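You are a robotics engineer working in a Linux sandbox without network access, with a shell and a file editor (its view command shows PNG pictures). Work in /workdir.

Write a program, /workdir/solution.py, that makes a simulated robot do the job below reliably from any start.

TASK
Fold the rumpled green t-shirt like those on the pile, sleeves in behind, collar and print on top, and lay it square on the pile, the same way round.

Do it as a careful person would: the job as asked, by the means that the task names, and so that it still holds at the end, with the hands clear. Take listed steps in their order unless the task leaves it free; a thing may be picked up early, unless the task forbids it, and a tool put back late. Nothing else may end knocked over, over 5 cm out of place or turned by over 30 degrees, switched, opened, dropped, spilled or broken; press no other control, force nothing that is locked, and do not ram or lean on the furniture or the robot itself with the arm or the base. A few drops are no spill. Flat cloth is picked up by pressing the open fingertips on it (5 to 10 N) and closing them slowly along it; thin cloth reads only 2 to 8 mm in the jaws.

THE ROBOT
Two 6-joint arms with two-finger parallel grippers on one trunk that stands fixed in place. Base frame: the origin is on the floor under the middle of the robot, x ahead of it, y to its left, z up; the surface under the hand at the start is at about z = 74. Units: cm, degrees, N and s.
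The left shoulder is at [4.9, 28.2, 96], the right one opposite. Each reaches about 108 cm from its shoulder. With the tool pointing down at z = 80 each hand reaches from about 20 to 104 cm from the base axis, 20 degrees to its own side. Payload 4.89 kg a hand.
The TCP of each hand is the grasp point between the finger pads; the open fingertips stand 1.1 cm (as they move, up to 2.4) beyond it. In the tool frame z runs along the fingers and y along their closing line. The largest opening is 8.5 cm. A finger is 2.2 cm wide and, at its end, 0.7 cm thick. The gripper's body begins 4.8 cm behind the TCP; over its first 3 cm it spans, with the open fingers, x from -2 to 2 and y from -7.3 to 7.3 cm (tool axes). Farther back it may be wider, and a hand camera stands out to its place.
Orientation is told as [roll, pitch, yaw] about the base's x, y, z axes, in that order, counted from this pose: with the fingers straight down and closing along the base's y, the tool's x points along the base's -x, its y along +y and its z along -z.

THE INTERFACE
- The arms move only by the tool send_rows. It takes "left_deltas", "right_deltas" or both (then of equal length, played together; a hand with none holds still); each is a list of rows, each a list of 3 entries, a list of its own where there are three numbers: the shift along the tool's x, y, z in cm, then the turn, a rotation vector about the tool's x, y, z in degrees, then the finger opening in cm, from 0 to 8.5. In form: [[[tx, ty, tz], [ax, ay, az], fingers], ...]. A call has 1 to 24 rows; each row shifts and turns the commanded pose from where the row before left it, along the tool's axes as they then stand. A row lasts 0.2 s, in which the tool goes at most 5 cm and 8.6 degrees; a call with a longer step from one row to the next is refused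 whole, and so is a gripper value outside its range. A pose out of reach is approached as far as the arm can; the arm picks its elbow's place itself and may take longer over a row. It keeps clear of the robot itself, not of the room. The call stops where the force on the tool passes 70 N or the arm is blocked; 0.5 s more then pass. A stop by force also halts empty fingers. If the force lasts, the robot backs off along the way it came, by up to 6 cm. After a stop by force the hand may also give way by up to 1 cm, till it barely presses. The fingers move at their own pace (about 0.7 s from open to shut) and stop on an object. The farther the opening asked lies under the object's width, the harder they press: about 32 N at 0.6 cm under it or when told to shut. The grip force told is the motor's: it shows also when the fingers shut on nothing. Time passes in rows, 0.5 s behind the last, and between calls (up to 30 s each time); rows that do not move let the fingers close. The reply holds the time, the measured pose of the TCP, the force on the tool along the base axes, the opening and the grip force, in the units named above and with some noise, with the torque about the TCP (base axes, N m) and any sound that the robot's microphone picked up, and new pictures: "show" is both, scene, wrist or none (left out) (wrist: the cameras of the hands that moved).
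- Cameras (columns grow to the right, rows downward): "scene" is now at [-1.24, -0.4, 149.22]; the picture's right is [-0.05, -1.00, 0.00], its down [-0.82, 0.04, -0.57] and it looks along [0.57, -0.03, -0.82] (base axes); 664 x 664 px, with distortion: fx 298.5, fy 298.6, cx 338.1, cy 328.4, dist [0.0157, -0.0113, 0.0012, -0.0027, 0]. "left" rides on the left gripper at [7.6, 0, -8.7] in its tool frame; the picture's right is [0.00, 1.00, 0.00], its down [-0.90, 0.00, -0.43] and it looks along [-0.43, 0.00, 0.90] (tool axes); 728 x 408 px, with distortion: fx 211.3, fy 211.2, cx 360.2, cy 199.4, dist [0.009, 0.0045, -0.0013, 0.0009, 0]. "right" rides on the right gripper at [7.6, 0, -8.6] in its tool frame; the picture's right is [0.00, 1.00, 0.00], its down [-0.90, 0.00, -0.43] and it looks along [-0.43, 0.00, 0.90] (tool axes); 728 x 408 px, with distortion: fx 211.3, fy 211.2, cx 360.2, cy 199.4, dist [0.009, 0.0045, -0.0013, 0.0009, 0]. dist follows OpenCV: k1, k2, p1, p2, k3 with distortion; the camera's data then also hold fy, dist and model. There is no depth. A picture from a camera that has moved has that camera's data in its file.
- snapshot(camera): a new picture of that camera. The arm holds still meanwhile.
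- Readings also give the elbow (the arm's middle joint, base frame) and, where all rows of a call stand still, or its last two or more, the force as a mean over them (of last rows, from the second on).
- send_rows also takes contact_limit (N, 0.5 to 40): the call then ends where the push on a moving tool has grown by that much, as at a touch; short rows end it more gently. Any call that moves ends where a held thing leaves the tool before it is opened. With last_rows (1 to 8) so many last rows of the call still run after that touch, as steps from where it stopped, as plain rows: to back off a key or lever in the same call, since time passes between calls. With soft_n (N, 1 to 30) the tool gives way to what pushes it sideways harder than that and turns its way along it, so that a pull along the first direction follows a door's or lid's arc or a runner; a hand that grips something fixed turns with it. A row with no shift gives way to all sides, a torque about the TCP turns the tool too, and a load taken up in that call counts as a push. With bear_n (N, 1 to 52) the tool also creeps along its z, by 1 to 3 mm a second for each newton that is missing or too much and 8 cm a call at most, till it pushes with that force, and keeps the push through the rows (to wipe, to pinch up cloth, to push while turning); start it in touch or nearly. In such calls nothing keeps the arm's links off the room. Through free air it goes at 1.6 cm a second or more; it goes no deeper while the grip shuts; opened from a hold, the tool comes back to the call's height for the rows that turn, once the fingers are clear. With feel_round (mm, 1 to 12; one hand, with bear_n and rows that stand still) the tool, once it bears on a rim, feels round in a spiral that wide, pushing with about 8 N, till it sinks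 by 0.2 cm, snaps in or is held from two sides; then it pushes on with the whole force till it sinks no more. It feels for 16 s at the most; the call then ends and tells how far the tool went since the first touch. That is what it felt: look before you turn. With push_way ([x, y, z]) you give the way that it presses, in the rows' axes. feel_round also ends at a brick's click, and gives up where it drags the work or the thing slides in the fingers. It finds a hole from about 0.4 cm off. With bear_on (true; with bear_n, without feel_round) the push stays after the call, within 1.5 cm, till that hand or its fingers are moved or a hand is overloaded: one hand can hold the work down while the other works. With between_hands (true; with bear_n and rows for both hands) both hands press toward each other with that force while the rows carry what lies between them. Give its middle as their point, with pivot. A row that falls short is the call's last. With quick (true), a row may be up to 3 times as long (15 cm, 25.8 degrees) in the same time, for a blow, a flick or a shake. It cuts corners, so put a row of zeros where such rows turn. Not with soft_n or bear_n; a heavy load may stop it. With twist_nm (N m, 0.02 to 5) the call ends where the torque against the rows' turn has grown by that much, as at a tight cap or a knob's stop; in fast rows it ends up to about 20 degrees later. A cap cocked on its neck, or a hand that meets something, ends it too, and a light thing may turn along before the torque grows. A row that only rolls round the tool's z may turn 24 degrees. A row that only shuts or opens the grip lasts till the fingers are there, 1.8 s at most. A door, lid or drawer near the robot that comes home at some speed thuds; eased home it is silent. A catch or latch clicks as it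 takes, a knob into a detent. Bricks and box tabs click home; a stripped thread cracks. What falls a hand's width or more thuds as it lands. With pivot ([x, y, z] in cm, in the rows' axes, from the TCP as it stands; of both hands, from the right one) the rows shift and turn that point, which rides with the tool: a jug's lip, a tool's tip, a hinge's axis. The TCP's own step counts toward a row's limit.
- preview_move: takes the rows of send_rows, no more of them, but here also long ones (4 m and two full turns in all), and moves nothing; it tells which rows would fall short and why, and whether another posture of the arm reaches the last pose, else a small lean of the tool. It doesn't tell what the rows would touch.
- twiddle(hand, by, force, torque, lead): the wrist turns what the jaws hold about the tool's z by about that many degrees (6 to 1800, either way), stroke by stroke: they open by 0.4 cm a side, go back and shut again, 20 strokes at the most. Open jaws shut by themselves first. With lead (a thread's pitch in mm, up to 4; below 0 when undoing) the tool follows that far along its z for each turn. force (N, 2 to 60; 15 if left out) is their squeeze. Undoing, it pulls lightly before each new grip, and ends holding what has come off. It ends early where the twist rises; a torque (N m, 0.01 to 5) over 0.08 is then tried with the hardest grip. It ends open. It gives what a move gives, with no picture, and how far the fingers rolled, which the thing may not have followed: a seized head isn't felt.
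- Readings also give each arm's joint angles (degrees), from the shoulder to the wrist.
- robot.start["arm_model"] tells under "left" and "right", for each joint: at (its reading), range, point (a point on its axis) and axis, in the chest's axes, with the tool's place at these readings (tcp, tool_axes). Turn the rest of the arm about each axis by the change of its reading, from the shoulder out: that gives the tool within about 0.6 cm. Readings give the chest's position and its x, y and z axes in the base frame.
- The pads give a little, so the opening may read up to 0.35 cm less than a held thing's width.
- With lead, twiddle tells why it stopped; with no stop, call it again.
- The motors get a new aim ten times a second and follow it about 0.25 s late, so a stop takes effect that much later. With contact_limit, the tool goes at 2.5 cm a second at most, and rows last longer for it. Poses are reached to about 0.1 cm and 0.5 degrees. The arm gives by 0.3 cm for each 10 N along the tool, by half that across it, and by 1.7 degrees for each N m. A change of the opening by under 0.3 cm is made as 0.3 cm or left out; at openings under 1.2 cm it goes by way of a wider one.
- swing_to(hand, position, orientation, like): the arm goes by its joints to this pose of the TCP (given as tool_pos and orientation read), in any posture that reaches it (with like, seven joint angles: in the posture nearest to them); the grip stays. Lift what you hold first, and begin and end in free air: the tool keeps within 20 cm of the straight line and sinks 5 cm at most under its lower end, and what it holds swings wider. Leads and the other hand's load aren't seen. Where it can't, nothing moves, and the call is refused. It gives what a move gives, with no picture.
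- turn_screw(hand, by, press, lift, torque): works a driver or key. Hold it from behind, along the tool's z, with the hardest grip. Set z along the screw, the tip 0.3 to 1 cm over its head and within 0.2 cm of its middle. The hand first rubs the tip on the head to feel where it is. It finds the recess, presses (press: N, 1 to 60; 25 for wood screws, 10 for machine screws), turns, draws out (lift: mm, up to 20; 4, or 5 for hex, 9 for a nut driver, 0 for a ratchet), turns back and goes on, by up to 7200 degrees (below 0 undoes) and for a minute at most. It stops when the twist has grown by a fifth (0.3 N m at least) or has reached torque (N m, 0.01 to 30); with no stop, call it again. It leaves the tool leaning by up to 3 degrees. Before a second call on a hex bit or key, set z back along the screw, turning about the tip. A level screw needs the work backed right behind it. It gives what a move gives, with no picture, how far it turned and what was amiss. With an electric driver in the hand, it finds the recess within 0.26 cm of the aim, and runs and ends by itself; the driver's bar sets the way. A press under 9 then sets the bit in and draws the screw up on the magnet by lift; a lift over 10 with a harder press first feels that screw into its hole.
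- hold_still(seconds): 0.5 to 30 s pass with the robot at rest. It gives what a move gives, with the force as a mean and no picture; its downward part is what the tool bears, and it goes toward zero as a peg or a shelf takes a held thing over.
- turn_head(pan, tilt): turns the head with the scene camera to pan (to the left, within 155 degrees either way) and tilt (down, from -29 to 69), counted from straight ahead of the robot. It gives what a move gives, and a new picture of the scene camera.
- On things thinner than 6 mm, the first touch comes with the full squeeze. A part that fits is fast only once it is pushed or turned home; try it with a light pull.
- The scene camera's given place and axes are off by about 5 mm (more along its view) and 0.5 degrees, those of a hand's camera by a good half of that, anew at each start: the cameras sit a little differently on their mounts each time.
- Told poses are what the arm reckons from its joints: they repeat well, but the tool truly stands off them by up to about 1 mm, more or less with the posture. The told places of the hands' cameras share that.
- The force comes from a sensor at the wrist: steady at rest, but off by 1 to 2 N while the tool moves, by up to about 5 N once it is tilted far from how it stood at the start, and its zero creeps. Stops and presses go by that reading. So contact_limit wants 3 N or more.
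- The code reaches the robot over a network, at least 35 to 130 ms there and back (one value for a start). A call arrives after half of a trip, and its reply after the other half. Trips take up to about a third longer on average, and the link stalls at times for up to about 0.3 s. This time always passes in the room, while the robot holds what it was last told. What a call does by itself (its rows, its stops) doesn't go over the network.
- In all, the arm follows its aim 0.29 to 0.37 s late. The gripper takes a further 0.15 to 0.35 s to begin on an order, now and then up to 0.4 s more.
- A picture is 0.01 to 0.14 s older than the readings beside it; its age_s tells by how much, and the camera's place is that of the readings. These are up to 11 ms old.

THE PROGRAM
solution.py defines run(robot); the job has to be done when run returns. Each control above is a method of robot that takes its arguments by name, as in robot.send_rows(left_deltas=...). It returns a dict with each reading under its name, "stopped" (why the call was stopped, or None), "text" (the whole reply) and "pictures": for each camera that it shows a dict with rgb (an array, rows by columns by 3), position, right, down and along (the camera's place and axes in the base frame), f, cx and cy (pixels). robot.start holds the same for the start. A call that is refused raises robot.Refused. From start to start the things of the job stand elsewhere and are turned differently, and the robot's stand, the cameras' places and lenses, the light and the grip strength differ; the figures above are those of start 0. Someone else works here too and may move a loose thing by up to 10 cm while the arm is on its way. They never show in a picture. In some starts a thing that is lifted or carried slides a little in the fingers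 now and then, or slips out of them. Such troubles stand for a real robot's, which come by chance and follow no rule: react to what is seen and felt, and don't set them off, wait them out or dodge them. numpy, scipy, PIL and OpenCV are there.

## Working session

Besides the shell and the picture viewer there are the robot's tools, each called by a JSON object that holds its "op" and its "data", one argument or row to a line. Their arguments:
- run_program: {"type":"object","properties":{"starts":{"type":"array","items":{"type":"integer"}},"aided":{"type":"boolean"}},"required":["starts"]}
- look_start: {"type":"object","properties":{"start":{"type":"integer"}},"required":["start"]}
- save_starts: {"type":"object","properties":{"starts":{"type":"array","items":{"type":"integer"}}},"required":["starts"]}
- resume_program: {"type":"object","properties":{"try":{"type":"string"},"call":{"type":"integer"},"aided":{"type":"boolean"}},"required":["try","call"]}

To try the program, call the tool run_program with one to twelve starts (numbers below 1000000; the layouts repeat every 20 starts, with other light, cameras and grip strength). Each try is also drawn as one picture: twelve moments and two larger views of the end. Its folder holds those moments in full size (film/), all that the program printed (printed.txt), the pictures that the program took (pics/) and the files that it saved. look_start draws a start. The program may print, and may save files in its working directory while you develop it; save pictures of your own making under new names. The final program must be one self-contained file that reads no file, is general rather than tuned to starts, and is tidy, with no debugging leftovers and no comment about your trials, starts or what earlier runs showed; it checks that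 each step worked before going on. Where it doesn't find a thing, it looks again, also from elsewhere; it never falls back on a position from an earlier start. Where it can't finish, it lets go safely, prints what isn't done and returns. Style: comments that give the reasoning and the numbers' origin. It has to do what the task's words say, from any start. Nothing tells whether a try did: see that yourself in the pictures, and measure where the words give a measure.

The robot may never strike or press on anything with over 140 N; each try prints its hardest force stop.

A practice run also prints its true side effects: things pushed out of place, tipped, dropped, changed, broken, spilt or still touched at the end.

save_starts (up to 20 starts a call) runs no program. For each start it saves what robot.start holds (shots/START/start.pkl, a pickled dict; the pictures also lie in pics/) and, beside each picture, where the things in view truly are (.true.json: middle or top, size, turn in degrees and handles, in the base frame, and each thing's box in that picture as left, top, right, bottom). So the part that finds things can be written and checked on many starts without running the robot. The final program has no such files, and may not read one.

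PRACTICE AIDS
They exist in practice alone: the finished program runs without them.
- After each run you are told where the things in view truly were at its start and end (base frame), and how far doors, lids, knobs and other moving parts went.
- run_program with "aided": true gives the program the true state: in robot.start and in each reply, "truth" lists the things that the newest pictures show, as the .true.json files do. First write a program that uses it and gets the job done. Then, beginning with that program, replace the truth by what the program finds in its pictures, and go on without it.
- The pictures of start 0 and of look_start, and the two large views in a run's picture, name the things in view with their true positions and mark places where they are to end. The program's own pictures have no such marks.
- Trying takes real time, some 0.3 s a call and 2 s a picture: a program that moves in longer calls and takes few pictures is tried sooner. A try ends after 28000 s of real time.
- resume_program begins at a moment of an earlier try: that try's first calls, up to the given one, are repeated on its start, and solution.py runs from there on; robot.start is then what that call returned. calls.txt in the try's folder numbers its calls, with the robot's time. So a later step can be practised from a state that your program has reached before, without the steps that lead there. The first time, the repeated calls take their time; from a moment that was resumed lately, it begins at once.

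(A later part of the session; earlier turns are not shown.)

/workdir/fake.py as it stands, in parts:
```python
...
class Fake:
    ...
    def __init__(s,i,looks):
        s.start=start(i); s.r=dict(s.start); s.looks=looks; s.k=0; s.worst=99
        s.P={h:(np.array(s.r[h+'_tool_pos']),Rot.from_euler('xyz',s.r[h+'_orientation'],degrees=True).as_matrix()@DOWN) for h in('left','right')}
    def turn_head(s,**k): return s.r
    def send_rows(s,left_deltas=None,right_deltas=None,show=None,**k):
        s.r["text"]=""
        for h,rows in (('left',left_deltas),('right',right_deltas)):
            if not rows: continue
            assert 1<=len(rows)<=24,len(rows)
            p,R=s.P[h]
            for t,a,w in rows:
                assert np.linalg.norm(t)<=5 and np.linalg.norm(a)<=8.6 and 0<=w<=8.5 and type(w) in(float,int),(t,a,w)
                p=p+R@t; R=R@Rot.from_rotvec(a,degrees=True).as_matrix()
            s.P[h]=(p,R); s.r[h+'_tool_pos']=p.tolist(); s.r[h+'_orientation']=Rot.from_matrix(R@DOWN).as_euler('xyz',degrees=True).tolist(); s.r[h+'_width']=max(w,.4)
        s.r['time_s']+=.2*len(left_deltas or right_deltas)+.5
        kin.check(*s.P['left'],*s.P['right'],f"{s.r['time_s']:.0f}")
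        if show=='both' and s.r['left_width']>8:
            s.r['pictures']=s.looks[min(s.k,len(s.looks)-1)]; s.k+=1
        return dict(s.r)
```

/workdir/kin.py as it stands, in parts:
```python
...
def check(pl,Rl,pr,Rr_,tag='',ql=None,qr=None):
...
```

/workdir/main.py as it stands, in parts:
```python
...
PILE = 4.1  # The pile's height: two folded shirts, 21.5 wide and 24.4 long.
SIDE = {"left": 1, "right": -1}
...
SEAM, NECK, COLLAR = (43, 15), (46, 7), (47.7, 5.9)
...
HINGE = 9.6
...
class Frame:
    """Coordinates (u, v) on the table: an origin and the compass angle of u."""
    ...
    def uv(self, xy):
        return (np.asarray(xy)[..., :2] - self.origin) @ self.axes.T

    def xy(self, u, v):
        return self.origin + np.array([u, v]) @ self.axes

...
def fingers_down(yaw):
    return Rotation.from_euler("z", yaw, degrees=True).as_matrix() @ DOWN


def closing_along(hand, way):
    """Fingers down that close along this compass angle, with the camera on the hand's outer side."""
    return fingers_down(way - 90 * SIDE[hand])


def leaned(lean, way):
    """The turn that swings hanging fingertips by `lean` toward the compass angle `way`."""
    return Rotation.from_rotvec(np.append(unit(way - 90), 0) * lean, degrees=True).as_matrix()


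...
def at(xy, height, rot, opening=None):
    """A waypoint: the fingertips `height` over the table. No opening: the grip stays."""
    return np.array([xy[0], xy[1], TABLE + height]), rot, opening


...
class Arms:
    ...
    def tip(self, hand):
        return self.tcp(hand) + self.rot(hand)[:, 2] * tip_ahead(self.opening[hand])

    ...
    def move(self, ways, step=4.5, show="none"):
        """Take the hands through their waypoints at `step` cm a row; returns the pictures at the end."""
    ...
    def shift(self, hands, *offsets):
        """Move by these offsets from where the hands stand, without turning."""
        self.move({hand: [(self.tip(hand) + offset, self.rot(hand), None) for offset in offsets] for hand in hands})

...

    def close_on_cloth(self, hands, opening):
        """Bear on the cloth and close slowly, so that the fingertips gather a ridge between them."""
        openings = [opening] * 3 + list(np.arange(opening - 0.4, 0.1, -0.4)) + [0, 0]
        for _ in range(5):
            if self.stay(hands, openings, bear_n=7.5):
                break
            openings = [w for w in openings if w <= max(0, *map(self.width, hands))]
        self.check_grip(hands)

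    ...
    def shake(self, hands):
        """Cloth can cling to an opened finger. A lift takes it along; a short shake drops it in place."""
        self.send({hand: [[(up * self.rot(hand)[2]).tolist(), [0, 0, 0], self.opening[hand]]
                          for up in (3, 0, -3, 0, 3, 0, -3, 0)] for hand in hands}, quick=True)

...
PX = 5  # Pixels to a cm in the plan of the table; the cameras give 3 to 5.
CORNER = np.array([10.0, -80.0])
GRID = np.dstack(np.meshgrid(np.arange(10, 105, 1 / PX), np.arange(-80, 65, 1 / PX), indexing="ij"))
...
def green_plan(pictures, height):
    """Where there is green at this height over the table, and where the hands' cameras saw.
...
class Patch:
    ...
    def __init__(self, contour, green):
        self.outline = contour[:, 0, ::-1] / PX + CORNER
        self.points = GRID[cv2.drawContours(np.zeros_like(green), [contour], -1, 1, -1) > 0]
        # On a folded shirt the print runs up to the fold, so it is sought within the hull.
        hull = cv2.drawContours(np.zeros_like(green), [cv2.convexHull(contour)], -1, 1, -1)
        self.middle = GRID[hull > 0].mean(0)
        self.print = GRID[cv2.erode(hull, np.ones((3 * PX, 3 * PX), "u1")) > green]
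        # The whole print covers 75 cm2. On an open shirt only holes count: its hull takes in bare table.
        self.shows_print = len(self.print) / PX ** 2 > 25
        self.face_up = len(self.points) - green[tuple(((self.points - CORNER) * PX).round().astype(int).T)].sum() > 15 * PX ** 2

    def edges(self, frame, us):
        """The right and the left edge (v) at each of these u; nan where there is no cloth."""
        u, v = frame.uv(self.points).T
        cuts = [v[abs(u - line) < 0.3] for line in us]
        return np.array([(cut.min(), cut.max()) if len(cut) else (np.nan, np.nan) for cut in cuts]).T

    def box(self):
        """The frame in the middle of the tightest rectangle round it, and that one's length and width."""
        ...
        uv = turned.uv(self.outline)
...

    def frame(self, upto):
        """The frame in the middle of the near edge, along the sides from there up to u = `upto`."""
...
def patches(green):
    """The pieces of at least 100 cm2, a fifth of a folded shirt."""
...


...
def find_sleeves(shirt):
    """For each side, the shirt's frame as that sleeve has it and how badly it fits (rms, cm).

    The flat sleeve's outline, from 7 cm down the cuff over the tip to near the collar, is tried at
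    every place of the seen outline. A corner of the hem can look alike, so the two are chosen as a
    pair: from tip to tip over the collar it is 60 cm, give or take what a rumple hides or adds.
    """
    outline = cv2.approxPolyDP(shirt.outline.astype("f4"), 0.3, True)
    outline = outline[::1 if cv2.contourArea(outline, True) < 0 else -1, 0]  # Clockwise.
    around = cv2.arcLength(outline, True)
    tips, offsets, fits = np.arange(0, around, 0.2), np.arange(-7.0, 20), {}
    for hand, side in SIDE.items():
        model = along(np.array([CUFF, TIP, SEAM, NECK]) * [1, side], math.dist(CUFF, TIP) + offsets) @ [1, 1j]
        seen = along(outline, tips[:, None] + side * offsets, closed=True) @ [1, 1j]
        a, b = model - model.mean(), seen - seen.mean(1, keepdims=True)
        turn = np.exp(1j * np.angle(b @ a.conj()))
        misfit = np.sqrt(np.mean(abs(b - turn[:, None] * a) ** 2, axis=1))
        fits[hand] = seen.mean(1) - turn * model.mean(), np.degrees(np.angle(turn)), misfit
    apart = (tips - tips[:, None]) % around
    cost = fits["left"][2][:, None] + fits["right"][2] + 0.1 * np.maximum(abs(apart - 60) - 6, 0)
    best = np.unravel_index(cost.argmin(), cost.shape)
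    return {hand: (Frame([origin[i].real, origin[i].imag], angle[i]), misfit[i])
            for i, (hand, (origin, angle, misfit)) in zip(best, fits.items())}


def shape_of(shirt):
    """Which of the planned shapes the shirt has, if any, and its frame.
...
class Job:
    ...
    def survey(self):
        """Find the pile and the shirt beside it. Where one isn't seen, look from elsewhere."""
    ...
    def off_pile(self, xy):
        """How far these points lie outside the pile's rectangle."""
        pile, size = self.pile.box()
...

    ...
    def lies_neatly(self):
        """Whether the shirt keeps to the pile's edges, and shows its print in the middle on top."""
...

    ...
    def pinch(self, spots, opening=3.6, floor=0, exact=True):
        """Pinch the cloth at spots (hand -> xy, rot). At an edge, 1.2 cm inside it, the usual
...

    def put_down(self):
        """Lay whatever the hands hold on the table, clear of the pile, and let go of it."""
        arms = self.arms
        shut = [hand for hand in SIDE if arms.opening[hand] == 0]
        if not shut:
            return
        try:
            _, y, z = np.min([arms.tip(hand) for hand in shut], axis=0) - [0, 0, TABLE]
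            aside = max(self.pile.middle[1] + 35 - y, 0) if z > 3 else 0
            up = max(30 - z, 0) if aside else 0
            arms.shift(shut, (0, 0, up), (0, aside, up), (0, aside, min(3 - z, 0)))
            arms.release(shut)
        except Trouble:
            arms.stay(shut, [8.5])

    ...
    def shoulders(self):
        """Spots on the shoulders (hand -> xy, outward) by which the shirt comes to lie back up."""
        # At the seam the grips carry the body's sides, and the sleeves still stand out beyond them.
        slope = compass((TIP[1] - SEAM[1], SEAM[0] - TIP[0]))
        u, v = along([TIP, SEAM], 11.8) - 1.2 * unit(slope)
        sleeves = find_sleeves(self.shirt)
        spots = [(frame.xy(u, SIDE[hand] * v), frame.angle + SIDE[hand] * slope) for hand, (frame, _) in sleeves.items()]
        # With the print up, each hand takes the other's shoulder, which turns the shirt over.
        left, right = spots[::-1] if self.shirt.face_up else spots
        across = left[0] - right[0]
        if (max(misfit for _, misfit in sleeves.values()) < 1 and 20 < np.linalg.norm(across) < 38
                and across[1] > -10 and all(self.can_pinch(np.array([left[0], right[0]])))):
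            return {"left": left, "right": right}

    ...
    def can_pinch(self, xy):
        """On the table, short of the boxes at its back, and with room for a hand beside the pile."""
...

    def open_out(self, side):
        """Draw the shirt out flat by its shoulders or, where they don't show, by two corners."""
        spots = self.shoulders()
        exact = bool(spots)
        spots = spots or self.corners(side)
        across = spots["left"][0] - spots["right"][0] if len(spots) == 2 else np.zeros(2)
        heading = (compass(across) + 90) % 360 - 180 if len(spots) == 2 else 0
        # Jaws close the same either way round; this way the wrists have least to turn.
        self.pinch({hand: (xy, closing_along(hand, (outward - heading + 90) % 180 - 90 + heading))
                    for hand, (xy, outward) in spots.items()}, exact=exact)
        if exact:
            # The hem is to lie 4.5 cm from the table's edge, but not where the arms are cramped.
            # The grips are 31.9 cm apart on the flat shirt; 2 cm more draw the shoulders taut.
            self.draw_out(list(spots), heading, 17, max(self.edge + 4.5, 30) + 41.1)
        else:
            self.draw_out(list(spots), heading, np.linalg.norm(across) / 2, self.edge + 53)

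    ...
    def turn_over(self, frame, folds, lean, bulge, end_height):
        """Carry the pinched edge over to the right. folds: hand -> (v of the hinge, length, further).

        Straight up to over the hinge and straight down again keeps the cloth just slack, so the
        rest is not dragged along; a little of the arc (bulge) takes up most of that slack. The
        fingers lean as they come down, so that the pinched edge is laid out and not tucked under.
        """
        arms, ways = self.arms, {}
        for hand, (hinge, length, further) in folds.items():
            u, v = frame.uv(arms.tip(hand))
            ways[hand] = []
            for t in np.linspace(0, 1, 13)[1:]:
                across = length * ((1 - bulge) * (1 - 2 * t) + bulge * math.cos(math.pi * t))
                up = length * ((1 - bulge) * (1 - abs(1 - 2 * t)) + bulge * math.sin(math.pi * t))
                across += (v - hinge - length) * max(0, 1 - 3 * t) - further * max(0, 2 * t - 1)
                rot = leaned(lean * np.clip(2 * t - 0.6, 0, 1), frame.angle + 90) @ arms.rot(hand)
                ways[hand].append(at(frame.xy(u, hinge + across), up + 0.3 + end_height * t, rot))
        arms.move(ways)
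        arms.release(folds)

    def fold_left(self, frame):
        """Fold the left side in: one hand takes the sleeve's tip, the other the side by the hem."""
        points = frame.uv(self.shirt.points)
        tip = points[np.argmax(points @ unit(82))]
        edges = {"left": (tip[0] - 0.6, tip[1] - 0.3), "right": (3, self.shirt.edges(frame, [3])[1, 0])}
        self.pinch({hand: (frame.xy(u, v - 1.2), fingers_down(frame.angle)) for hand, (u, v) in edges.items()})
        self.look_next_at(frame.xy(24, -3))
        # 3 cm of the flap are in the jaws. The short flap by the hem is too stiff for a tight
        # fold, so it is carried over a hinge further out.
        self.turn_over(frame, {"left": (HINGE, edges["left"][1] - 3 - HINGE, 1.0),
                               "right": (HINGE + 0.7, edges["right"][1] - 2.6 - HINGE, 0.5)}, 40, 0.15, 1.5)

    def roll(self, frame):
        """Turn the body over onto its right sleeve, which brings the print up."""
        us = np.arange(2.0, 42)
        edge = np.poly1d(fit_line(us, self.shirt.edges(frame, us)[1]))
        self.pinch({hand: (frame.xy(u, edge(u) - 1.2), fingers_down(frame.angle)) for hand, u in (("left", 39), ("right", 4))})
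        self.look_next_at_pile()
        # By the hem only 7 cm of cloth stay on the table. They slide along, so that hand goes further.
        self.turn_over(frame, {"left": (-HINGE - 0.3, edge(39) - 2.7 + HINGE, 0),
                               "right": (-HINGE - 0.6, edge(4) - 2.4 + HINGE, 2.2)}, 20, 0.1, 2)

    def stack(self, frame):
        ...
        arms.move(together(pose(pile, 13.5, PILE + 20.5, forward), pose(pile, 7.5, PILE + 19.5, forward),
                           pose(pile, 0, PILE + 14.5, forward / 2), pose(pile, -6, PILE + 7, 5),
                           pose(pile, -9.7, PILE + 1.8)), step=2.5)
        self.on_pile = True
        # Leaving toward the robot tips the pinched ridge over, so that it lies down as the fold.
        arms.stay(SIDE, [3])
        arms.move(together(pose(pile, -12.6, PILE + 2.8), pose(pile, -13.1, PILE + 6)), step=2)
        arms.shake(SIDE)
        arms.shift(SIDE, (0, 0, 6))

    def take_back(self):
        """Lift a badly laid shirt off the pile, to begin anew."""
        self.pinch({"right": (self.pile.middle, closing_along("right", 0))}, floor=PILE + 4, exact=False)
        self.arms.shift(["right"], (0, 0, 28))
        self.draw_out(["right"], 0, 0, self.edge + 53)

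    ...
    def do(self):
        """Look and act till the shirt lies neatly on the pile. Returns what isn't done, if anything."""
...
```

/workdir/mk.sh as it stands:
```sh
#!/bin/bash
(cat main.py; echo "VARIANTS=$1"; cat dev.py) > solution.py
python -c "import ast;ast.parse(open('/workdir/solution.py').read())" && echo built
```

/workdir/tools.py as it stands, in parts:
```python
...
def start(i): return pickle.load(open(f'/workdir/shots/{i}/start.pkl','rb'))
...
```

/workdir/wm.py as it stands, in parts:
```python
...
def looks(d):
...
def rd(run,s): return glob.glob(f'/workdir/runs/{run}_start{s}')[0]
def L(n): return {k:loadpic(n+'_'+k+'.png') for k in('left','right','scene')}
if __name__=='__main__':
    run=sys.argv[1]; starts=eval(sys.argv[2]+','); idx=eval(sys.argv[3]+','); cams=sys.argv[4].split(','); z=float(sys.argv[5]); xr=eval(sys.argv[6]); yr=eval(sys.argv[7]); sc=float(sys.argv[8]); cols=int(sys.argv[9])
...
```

```bash
cd /workdir && python - <<'E'
s=open('main.py').read()
def rep(a,b):
    global s
    assert s.count(a)==1,a
    s=s.replace(a,b)
rep('''        self.points = GRID[cv2.drawContours(np.zeros_like(green), [contour], -1, 1, -1) > 0]
        # On a folded shirt the print runs up to the fold, so it is sought within the hull.
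        hull = cv2.drawContours(np.zeros_like(green), [cv2.convexHull(contour)], -1, 1, -1)
        self.middle = GRID[hull > 0].mean(0)
        self.print = GRID[cv2.erode(hull, np.ones((3 * PX, 3 * PX), "u1")) > green]
        # The whole print covers 75 cm2. On an open shirt only holes count: its hull takes in bare table.
        self.shows_print = len(self.print) / PX ** 2 > 25
        self.face_up = len(self.points) - green[tuple(((self.points - CORNER) * PX).round().astype(int).T)].sum() > 15 * PX ** 2
''','''        filled = cv2.drawContours(np.zeros_like(green), [contour], -1, 1, -1)
        hull = cv2.drawContours(np.zeros_like(green), [cv2.convexHull(contour)], -1, 1, -1)
        self.points, self.middle = GRID[filled > 0], GRID[hull > 0].mean(0)
        # The print covers 75 cm2 and shows as holes in the green. On a folded shirt it runs up to
        # the fold and may open into the outline, so there it is sought within the hull.
        self.face_up = np.sum(filled > green) / PX ** 2 > 25
        self.print = GRID[cv2.erode(hull, np.ones((3 * PX, 3 * PX), "u1")) > green]
        self.shows_print = len(self.print) / PX ** 2 > 25
''')
rep('''        # Jaws close the same either way round; this way the wrists have least to turn.
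        self.pinch({hand: (xy, closing_along(hand, (outward - heading + 90) % 180 - 90 + heading))
''','''        # Jaws close the same either way round; this way the wrists stay well within their range.
        self.pinch({hand: (xy, closing_along(hand, SIDE[hand] * ((SIDE[hand] * outward + 60) % 180 - 60)))
''')
rep('''folds: hand -> (v of the hinge, length, further).
''','''folds: hand -> the v of the hinge, the v where
        the cloth comes out of the jaws, and how much further than its length the flap is drawn.
''')
rep('''        for hand, (hinge, length, further) in folds.items():
            u, v = frame.uv(arms.tip(hand))
            ways[hand] = []
''','''        for hand, (hinge, free, further) in folds.items():
            (u, v), length, ways[hand] = frame.uv(arms.tip(hand)), free - hinge, []
''')
rep("across += (v - hinge - length) *","across += (v - free) *")
rep('''{"left": (HINGE, edges["left"][1] - 3 - HINGE, 1.0),
                               "right": (HINGE + 0.7, edges["right"][1] - 2.6 - HINGE, 0.5)}''','''{"left": (HINGE, edges["left"][1] - 3, 1.0),
                               "right": (HINGE + 0.7, edges["right"][1] - 1.9, 0.5)}''')
rep('''{"left": (-HINGE - 0.3, edge(39) - 2.7 + HINGE, 0),
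                               "right": (-HINGE - 0.6, edge(4) - 2.4 + HINGE, 2.2)}''','''{"left": (-HINGE - 0.3, edge(39) - 3, 0),
                               "right": (-HINGE - 0.6, edge(4) - 3, 2.2)}''')
rep("The grips are 31.9 cm apart","The grips are 32 cm apart")
rep("30) + 41.1)","30) + 41)")
open('main.py','w').write(s)
E
cat > cls.py <<'E'
import sys,glob,time
from wm import *
exec(open('main.py').read())
from multiprocessing import Pool
class R:
    def __init__(s): s.start=start(0)
def one(d):
    j=Job(R()); out=d.split('/')[-1][:12].ljust(13)
    for k,n in enumerate(looks(d)):
        P=L(n); j.arms.move=lambda *a,**k:P
        if k==4 and j.shirt and shape=='strip': j.on_pile=True
        ok=j.survey()
        if not ok: out+=' | none'; continue
        if not j.shirt:
            pile,_=j.pile.box(); top=min(patches(green_plan(P,PILE+1)[0]),key=lambda p:math.dist(p.middle,pile.origin))
            out+=f' | neat {bool(j.lies_neatly())} {j.off_pile(top.outline).max():.1f} {pile.uv(top.print)[:,1].mean():.1f}'; continue
        shape,f=shape_of(j.shirt); m=[round(float(x[1]),1) for x in find_sleeves(j.shirt).values()]
        out+=f' | {shape} {"P" if j.shirt.face_up else ""} {m[0]},{m[1]} {"S" if j.shoulders() else "-"}'
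    return out
if __name__=='__main__':
    ds=sorted(sum((glob.glob(f'runs/{r}_*') for r in sys.argv[1:]),[]))
    with Pool(6) as p: print('\n'.join(p.map(one,ds)))
E
nproc; time python cls.py 010 011
```

```text
2
010_start0    | None  0.2,0.3 S | flat  0.8,0.9 S | None  0.4,0.3 S | None  1.3,0.3 - | None  1.2,0.2 - | none | none
010_start10   | None  0.2,0.3 S | flat  0.3,1.0 S | half  0.2,0.4 S | strip P 0.2,0.3 S | neat True 1.6 0.3 | neat True 1.6 0.3
010_start11   | None  0.2,0.3 S | flat  0.8,0.5 S | None  0.6,0.2 S | half  0.3,0.6 - | strip P 0.4,0.4 S | none | none
010_start13   | None  0.2,0.3 S | flat  1.7,0.3 - | half  0.3,0.4 S | strip P 0.3,0.4 S | neat True 1.6 -0.2 | neat True 1.6 -0.3
010_start14   | None  0.3,0.3 S | flat  0.4,1.0 S
010_start17   | None  0.2,0.2 S | flat  0.7,1.0 S
010_start2    | None  0.3,0.2 S | flat  1.6,0.2 - | None  1.0,0.4 - | None  0.3,0.6 -
010_start3    | None  0.2,0.3 S | flat  0.7,1.0 S | half  0.2,0.6 S | strip P 0.1,0.6 S | neat True 2.6 0.4 | neat False 10.0 2.9
010_start5    | None  0.2,0.3 S | flat  0.4,0.8 S | None  0.3,0.8 -
010_start6    | None  0.2,0.3 S | flat  1.7,0.2 - | None  0.5,0.2 S | None  0.3,0.9 - | None P 0.4,0.3 S | none | none
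010_start7    | None  0.2,0.3 S | flat  0.3,1.0 -
010_start8    | None  0.3,0.3 S | flat  0.8,0.9 S | half  0.2,0.4 S | strip P 0.1,0.5 S | neat True 1.8 -1.3 | neat True 1.8 -1.3
011_start21   | None  0.2,0.3 S | flat  0.8,0.5 S | half  0.2,0.3 S | strip P 0.3,0.3 S | neat True 1.6 -0.7
011_start24   | None  0.2,0.3 S | flat  0.4,0.8 S | half  0.1,0.5 S | strip P 0.6,0.2 S | neat True 1.4 -0.1
011_start29   | None  0.2,0.3 S | flat  0.9,0.9 S | half  0.2,0.4 S | strip P 0.6,0.1 S | neat True 1.6 -0.4
011_start32   | None  0.3,0.2 S | flat  0.3,1.7 - | half  0.2,0.4 S | strip P 0.3,0.3 S | neat True 1.6 0.3
011_start35   | None  0.2,0.3 S | flat  1.1,0.4 - | half  0.2,0.4 S | strip P 0.5,0.2 S | neat True 1.6 -0.2
011_start36   | None  0.2,0.3 S | flat  0.6,0.5 S | half  0.3,0.8 S | strip P 0.5,0.3 S | neat True 1.8 1.8
011_start38   | None  0.2,0.3 S | flat  0.6,1.2 - | half  0.2,0.5 S | strip P 0.5,0.3 S | neat True 1.6 0.1
011_start39   | None  0.2,0.2 S | flat  0.4,0.8 S | None  0.3,1.1 - | None  0.9,0.4 S
011_start40   | None  0.2,0.3 S | flat  0.3,0.3 S | half  0.3,0.4 S | strip P 0.5,0.2 S | neat True 1.6 0.2
011_start42   | None  0.2,0.3 S | flat  0.5,0.6 S | half  0.5,0.5 S | strip P 0.5,0.2 S
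011_start45   | None  0.2,0.3 S | flat  0.4,0.9 S | half  0.2,0.5 S | strip P 0.5,0.2 S
011_start51   | None  0.2,0.3 S | flat  0.6,0.9 S | half  0.2,0.7 S | strip P 0.1,0.3 S | neat True 1.6 0.1
real	0m44.813s
user	1m15.798s
sys	0m11.424s
```

```bash
cd /workdir && cat > cls2.py <<'E'
import sys,glob,time
from wm import *
exec(open('main.py').read())
from multiprocessing import Pool
class R:
    def __init__(s): s.start=start(0)
def one(d):
    j=Job(R()); out=d.split('/')[-1][:12].ljust(13)
    for k,n in enumerate(looks(d)[:4]):
        P=L(n); j.arms.move=lambda *a,**k:P
        if not j.survey(): continue
        shape,f=shape_of(j.shirt); (a,ma),(b,mb)=find_sleeves(j.shirt).values()
        out+=f' |{str(shape)[:4]} {max(ma,mb):.1f} {(a.angle-b.angle+180)%360-180:4.0f} {math.dist(a.xy(46,0),b.xy(46,0)):4.1f} {len(j.shirt.points)/25:4.0f}'
    return out
if __name__=='__main__':
    ds=sorted(sum((glob.glob(f'runs/{r}_*') for r in sys.argv[1:]),[]))
    with Pool(2) as p: print('\n'.join(p.map(one,ds)))
E
python cls2.py 010 011; python wm.py 011 21,24,35,51 0 left 74.4 20,90 -28,48 4.6 4
```

```text
010_start0    |None 0.3   33  2.8 1204 |flat 0.9    6  4.6 1689 |None 0.4  -19  5.9 1503 |None 1.3  -18 20.5 1207
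010_start10   |None 0.3   35  3.6 1217 |flat 1.0   -2  3.3 1751 |half 0.4  -49  8.3 1282 |stri 0.3   38 20.0  849
010_start11   |None 0.3   34  3.5 1207 |flat 0.8   -3  4.6 1730 |None 0.6  -12  5.2 1560 |half 0.6   40 12.4 1240
010_start13   |None 0.3   34  3.9 1238 |flat 1.7    0 12.8 1756 |half 0.4  -50  7.8 1299 |stri 0.4   29 18.1  897
010_start14   |None 0.3   34  4.2 1234 |flat 1.0   -5  4.2 1753
010_start17   |None 0.2   33  4.6 1258 |flat 1.0    1  4.8 1770
010_start2    |None 0.3   33  4.1 1224 |flat 1.6    0 14.4 1745 |None 1.0   18  1.5 1292 |None 0.6   32  8.1 1026
010_start3    |None 0.3   33  3.2 1211 |flat 1.0    4  4.6 1730 |half 0.6  -48  8.8 1316 |stri 0.6   38 19.6  911
010_start5    |None 0.3   32  3.8 1241 |flat 0.8    0  2.9 1754 |None 0.8   41 13.2  754
010_start6    |None 0.3   34  3.5 1225 |flat 1.7    0 13.3 1752 |None 0.5  -14  4.0 1558 |None 0.9   43 10.6 1265
010_start7    |None 0.3   32  3.6 1221 |flat 1.0   -5  5.5 1739
010_start8    |None 0.3   31  3.9 1235 |flat 0.9    1  4.9 1774 |half 0.4  -50  7.7 1340 |stri 0.5   39 20.6  938
011_start21   |None 0.3   33  3.3 1224 |flat 0.8   -1  5.1 1743 |half 0.3  -52  8.1 1291 |stri 0.3   36 19.5  913
011_start24   |None 0.3   33  3.7 1237 |flat 0.8   -6  4.5 1781 |half 0.5  -54  7.9 1349 |stri 0.6   32 18.8  967
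011_start29   |None 0.3   34  4.6 1260 |flat 0.9    0  4.6 1817 |half 0.4  -48  7.4 1366 |stri 0.6   31 19.8  923
011_start32   |None 0.3   32  3.2 1197 |flat 1.7    2 12.5 1687 |half 0.4  -50  8.8 1271 |stri 0.3   34 19.8  859
011_start35   |None 0.3   33  4.4 1248 |flat 1.1    3  2.9 1777 |half 0.4  -50  8.4 1359 |stri 0.5   33 19.0  943
011_start36   |None 0.3   33  3.7 1233 |flat 0.6   -3  5.1 1752 |half 0.8  -46  7.7 1386 |stri 0.5   33 18.4  960
011_start38   |None 0.3   33  3.8 1234 |flat 1.2   10  3.7 1777 |half 0.5  -51  8.2 1347 |stri 0.5   30 19.5  947
011_start39   |None 0.2   33  3.3 1208 |flat 0.8    7  3.7 1707 |None 1.1  -20 10.7 1119 |None 0.9   -9 17.6  662
011_start40   |None 0.3   33  4.2 1244 |flat 0.3   -5  1.5 1797 |half 0.4  -51  8.3 1333 |stri 0.5   32 19.8  908
011_start42   |None 0.3   33  3.9 1239 |flat 0.6   -5  4.7 1762 |half 0.5  -52  7.9 1348 |stri 0.5   32 19.2  955
011_start45   |None 0.3   32  3.2 1213 |flat 0.9   -1  4.3 1724 |half 0.5  -51  8.6 1286 |stri 0.5   35 18.0  900
011_start51   |None 0.3   33  3.8 1233 |flat 0.9   -3  6.1 1768 |half 0.7  -48  8.1 1401 |stri 0.3  -50  7.5 1014
```

View /workdir/v/a.png

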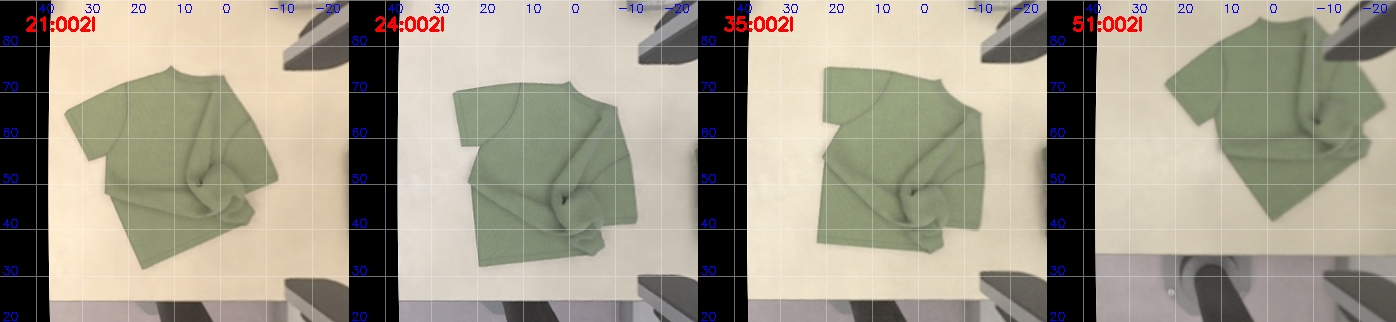

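```bash
cd /workdir && python - <<'E'
s=open('main.py').read()
def rep(a,b):
    global s
    assert s.count(a)==1,a
    s=s.replace(a,b)
rep('''    """For each side, the shirt's frame as that sleeve has it and how badly it fits (rms, cm).
''','''    """For each side, the shirt's frame as that sleeve has it; None if the two don't show.
''')
rep('''    return {hand: (Frame([origin[i].real, origin[i].imag], angle[i]), misfit[i])
            for i, (hand, (origin, angle, misfit)) in zip(best, fits.items())}
''','''    left, right = (Frame([origin[i].real, origin[i].imag], angle[i]) for i, (origin, angle, _) in zip(best, fits.values()))
    # Any square corner fits a sleeve's tip, but only true sleeves agree on where the neck is.
    if cost[best] < 2 and math.dist(left.xy(NECK[0], 0), right.xy(NECK[0], 0)) < 7:
        return {"left": left, "right": right}
''')
rep('''        sleeves = find_sleeves(self.shirt)
        spots = [(frame.xy(u, SIDE[hand] * v), frame.angle + SIDE[hand] * slope) for hand, (frame, _) in sleeves.items()]
''','''        spots = [(frame.xy(u, SIDE[hand] * v), frame.angle + SIDE[hand] * slope) for hand, frame in sleeves.items()]
''')
rep('''        # At the seam the grips carry''','''        sleeves = find_sleeves(self.shirt)
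        if not sleeves:
            return None
        # At the seam the grips carry''')
rep('''        if (max(misfit for _, misfit in sleeves.values()) < 1 and 20 < np.linalg.norm(across) < 38
                and across[1] > -10 and all(self.can_pinch(np.array([left[0], right[0]])))):
''','''        # The hands need 22 cm between them, and can hardly cross.
        if np.linalg.norm(across) > 22 and across[1] > -10 and all(self.can_pinch(np.array([left[0], right[0]]))):
''')
open('main.py','w').write(s)
E
cat > dev.py <<'E'


# ---- development harness
import time as _t
_IDS={0: 56.35, 1: 50.59, 2: 67.77, 3: 58.87, 4: 55.5, 5: 54.82, 6: 60.36, 7: 65.46, 8: 59.37, 9: 55.72, 10: 65.35, 11: 52.73, 12: 70.62, 13: 57.47, 14: 65.18, 15: 66.61, 16: 66.57, 17: 52.75, 18: 54.16, 19: 58.88}
_S=dict(step=None,moves=0,var={},calls=0)
def _log(a,what,hands=False):
    r=a.read; s=f"[c{_S['calls']} {r['time_s']:.0f}s/{_t.time()-_T0:.0f}] {what}"
    if hands: s+=''.join(f" {h[0]} {np.round(a.tip(h)-[0,0,74],1).tolist()} w{r[h+'_width']}/{r[h+'_grip_force']}" for h in SIDE)
    _LOG.append(s); open('log.txt','w').write('\n'.join(_LOG)+'\n')
def _wrap(cls,name,pre=None,post=None):
    f=getattr(cls,name)
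    def g(self,*a,**k):
        if pre: pre(self,*a,**k)
        try: out=f(self,*a,**k)
        except Trouble as e:
            if name in('move',): _log(self,f'TROUBLE {e} :: {self.read["text"][-260:]!r}',True)
            raise
        if post: post(self,out,*a,**k)
        return out
    setattr(cls,name,g)
def _enter(name):
    def pre(self,*a,**k):
        _S['step']=name; _S['moves']=None; _log(self.arms,name.upper()+(f" frame {a[0].origin.round(1)} {a[0].angle:.1f} edges {self.shirt.edges(a[0],np.arange(2,45,7)).round(1).tolist()}" if a and isinstance(a[0],Frame) else ''))
        if name=='stack': p,sz=self.pile.box(); _log(self.arms,f'pile {p.origin.round(1)} {p.angle:.1f} {sz.round(1)} print {a[0].uv(self.shirt.print).mean(0).round(1)}')
    return pre
for _n in('open_out','fold_left','roll','stack','take_back','put_down'): _wrap(Job,_n,_enter(_n))
_wrap(Job,'shoulders',post=lambda s,o:_log(s.arms,f'shoulders {bool(o)} face_up {s.shirt.face_up} area {len(s.shirt.points)/25:.0f}'))
def _gripped(s,o,*a,**k): _S['moves']=0; _log(s,'pinched',True)
_wrap(Arms,'close_on_cloth',post=_gripped)
_wrap(Arms,'release',pre=lambda s,*a:_log(s,'release',True))
_ps=pile_shift
def pile_shift(*a):
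    r=_ps(*a); _LOG.append(f'pile shift {r.round(1)}'); return r
_send=Arms.send
def _send2(self,rows,**o):
    _S['calls']+=1; f=_S['var'].get('slip')
    if _S['moves'] is not None:
        _S['moves']+=1
        if f and f[0]==_S['step'] and f[1]==_S['moves']:
            _S['var'].pop('slip'); _log(self,f'INJECT {f}')
            n=max(1,int(len(next(iter(rows.values())))*f[3])); _send(self,{h:r[:n] for h,r in rows.items()})
            hs=[h for h in SIDE if h[0] in f[2]]; _send(self,{h:[[[0,0,0],[0,0,0],3.]] for h in hs}); self.shake(hs); _send(self,{h:[[[0,0,0],[0,0,0],0.]] for h in hs})
            return False
    ok=_send(self,rows,**o)
    if not ok: _log(self,'stop '+self.read['stopped'][:70],True)
    return ok
Arms.send=_send2
def _inspect(self):
    pile=self.pile.box()[0]; a=self.arms; rot=leaned(60,-90)@fingers_down(0); xy=pile.xy(4.6,31)
    a.move({'left':[at(xy,25,fingers_down(0),0),at(xy,15,rot),at(xy,5,rot)]},show='wrist')
    a.move({'left':[at(xy,15,rot),at(xy,25,fingers_down(0))]})
def run(robot):
    global _T0,_LOG
    _T0=_t.time(); _LOG=[]
    i=min(_IDS,key=lambda i:abs(_IDS[i]-robot.start['left_tool_pos'][0]))
    _S['var']=dict(VARIANTS.get(i,{})); _S['calls']=1; _LOG.append(f"{_S['var']}"); globals().update(_S['var'].get('set',{}))
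    job=Job(robot)
    try:
        undone=job.do(); _log(job.arms,f'END {undone}'); print(undone or 'done')
        if not undone: _inspect(job)
    except Exception:
        import traceback; _log(job.arms,traceback.format_exc()[-900:]); print(_LOG[-1][-200:])
E
cat > t2.py <<'E'
from fake import *
import wm
exec(open('main.py').read()); VARIANTS={}; exec(open('dev.py').read())
Job.check_unmoved=lambda *a:None
s=int(sys.argv[1]); d=wm.rd('011',s); ls=[wm.L(n) for n in wm.looks(d)]
f=Fake(s%20,ls+ls[-1:] if len(sys.argv)<3 else [ls[i] for i in eval(sys.argv[2])])
run(f); print(open('log.txt').read())
E
sed -i 's/s.r\["text"\]=""/s.r["text"]=""; s.r["stopped"]=None/; s/s.r\[h+._width.\]=max(w,.4)/s.r[h+"_width"]=max(w,.4)/' fake.py
python t2.py 21 > t2.out; grep -v "^[0-9]" t2.out | cut -c1-200; grep "^[0-9]" t2.out | awk '{print $1,"err",$3,$4,"gap",$15,$16}' | sort -k6 -n | head -5
```

```text
done
{}
[c2 3s/1] OPEN_OUT
[c2 3s/1] shoulders True face_up False area 1224
[c5 10s/1] pinched l [69.6, 23.1, 0.9] w0.4/0.0 r [61.8, -6.4, 0.9] w0.4/0.0
[c7 19s/1] release l [71.0, 24.5, 1.2] w0.4/0.0 r [71.0, -9.5, 1.2] w0.4/0.0
[c12 25s/1] FOLD_LEFT frame [29.6  7.5] -1.2 edges [[-17.7, -17.3, -17.4, -17.4, -21.7, -23.5, -15.0], [17.2, 17.3, 17.3, 17.4, 22.2, 22.9, 13.9]]
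[c15 33s/1] pinched l [68.2, 28.3, 0.9] w0.4/0.0 r [33.0, 23.4, 0.9] w0.4/0.0
[c16 36s/1] release l [67.7, 5.0, 1.8] w0.4/0.0 r [32.7, 12.2, 1.8] w0.4/0.0
[c21 43s/2] ROLL frame [29.6  8.5] -2.0 edges [[-17.3, -17.2, -17.2, -17.3, -21.7, -24.0, -15.4], [8.5, 8.6, 8.4, 8.5, 8.5, 8.8, 8.8]]
[c24 50s/2] pinched l [68.9, 14.7, 0.9] w0.4/0.0 r [33.9, 15.7, 0.9] w0.4/0.0
[c25 53s/2] release l [67.7, -18.3, 2.3] w0.4/0.0 r [32.6, -19.7, 2.3] w0.4/0.0
[c30 61s/2] STACK frame [ 27.9 -13.2] 2.2 edges [[-9.5, -9.8, -9.8, -9.3, -9.4, -9.2, -9.1], [9.9, 9.9, 9.6, 9.5, 9.3, 9.2, 9.3]]
[c30 61s/2] pile [ 48.4 -38.2] 1.0 [23.4 21. ] print [30.8 -1.1]
[c33 69s/2] pinched l [51.7, -8.0, 0.5] w0.4/0.0 r [52.0, -16.7, 0.5] w0.4/0.0
pile shift [0. 0.]
[c41 85s/3] END None

63 err 0.0 0.0 gap 5.2 w3/w3
64 err 0.0 0.0 gap 5.2 w3/w3
69 err 0.0 0.0 gap 5.2 w3/w3
71 err 0.0 0.0 gap 5.4 w3/w3
74 err 0.0 0.0 gap 5.4 w3/w3
```

```bash
cd /workdir && python - <<'E'
s=open('fake.py').read()
s=s.replace('''        for h,rows in (('left',left_deltas),('right',right_deltas)):
            if not rows: continue''','''        tr={h:[s.P[h]]*25 for h in s.P}
        for h,rows in (('left',left_deltas),('right',right_deltas)):
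            if not rows: continue
            tr[h]=[]''').replace('''degrees=True).as_matrix()
            s.P[h]=(p,R)''','''degrees=True).as_matrix(); tr[h].append((p,R))
            s.P[h]=(p,R)''').replace('''        kin.check(*s.P['left'],*s.P['right'],f"{s.r['time_s']:.0f}")''','''        n=len(left_deltas or right_deltas)
        for i in range(n-1,-1,-2)[::-1]: s.q=kin.check(*tr['left'][i],*tr['right'][i],f"{s.r['time_s']:.0f}.{i}",*getattr(s,'q',(None,None)))''')
open('fake.py','w').write(s)
E
python t2.py 45 "[0,1,2,3,3]" > t2.out; grep -v "^[0-9]" t2.out | grep -E "STACK|pile|END|Trou|Look" | cut -c1-150 | head; grep "^[0-9]" t2.out | awk '$1>70 && $1<98{print $1,"err",$3,$4,"gap",$15,$16, "ymin",$18}' | sort -k6 -n | head -8
```

```text
the shirt could not be folded and laid on the pile
[c30 61s/3] STACK frame [ 28.  -14.7] -0.2 edges [[-9.9, -9.5, -9.7, -9.6, -9.2, -9.6, -9.4], [9.5, 9.5, 9.5, 9.6, 9.6, 9.6, 9.2]]
[c30 61s/3] pile [ 43.6 -47.6] 0.0 [22.4 20.4] print [30.5  0.6]
pile shift [0. 0.]
[c41 85s/4] STACK frame [ 28.  -14.7] -0.2 edges [[-9.9, -9.5, -9.7, -9.6, -9.2, -9.6, -9.4], [9.5, 9.5, 9.5, 9.6, 9.6, 9.6, 9.2]]
[c41 85s/4] pile [ 43.6 -47.6] 0.0 [22.4 20.4] print [30.5  0.6]
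pile shift [0. 0.]
[c52 109s/5] STACK frame [ 28.  -14.7] -0.2 edges [[-9.9, -9.5, -9.7, -9.6, -9.2, -9.6, -9.4], [9.5, 9.5, 9.5, 9.6, 9.6, 9.6, 9.2]]
[c52 109s/5] pile [ 43.6 -47.6] 0.0 [22.4 20.4] print [30.5  0.6]
pile shift [0. 0.]
82.1 err 0.0 0.0 gap 2.4 grip/sh ymin -61.7
82.5 err 0.0 0.0 gap 2.4 grip/sh ymin -61.7
80.3 err 0.0 0.0 gap 2.6 grip/sh ymin -61.7
82.3 err 0.0 0.0 gap 2.6 grip/sh ymin -61.7
82.7 err 0.0 0.0 gap 2.6 grip/sh ymin -61.7
80.1 err 0.0 0.0 gap 2.7 w2/sh ymin -61.7
83.1 err 0.0 0.0 gap 2.7 w3/w2 ymin -61.7
78.15 err 0.0 0.0 gap 4.0 w3/w2 ymin -61.7
```

```bash
cd /workdir && python - <<'E'
s=open('main.py').read()
a="        arms.shift(SIDE, (0, 0, 6))\n"
assert a in s
s=s.replace(a,"        arms.shift(SIDE, (0, 0, 6), (6, 3, 12))  # Up, and away from the right arm's shoulder.\n")
open('main.py','w').write(s)
E
./mk.sh "{}"
```

```text
built
```

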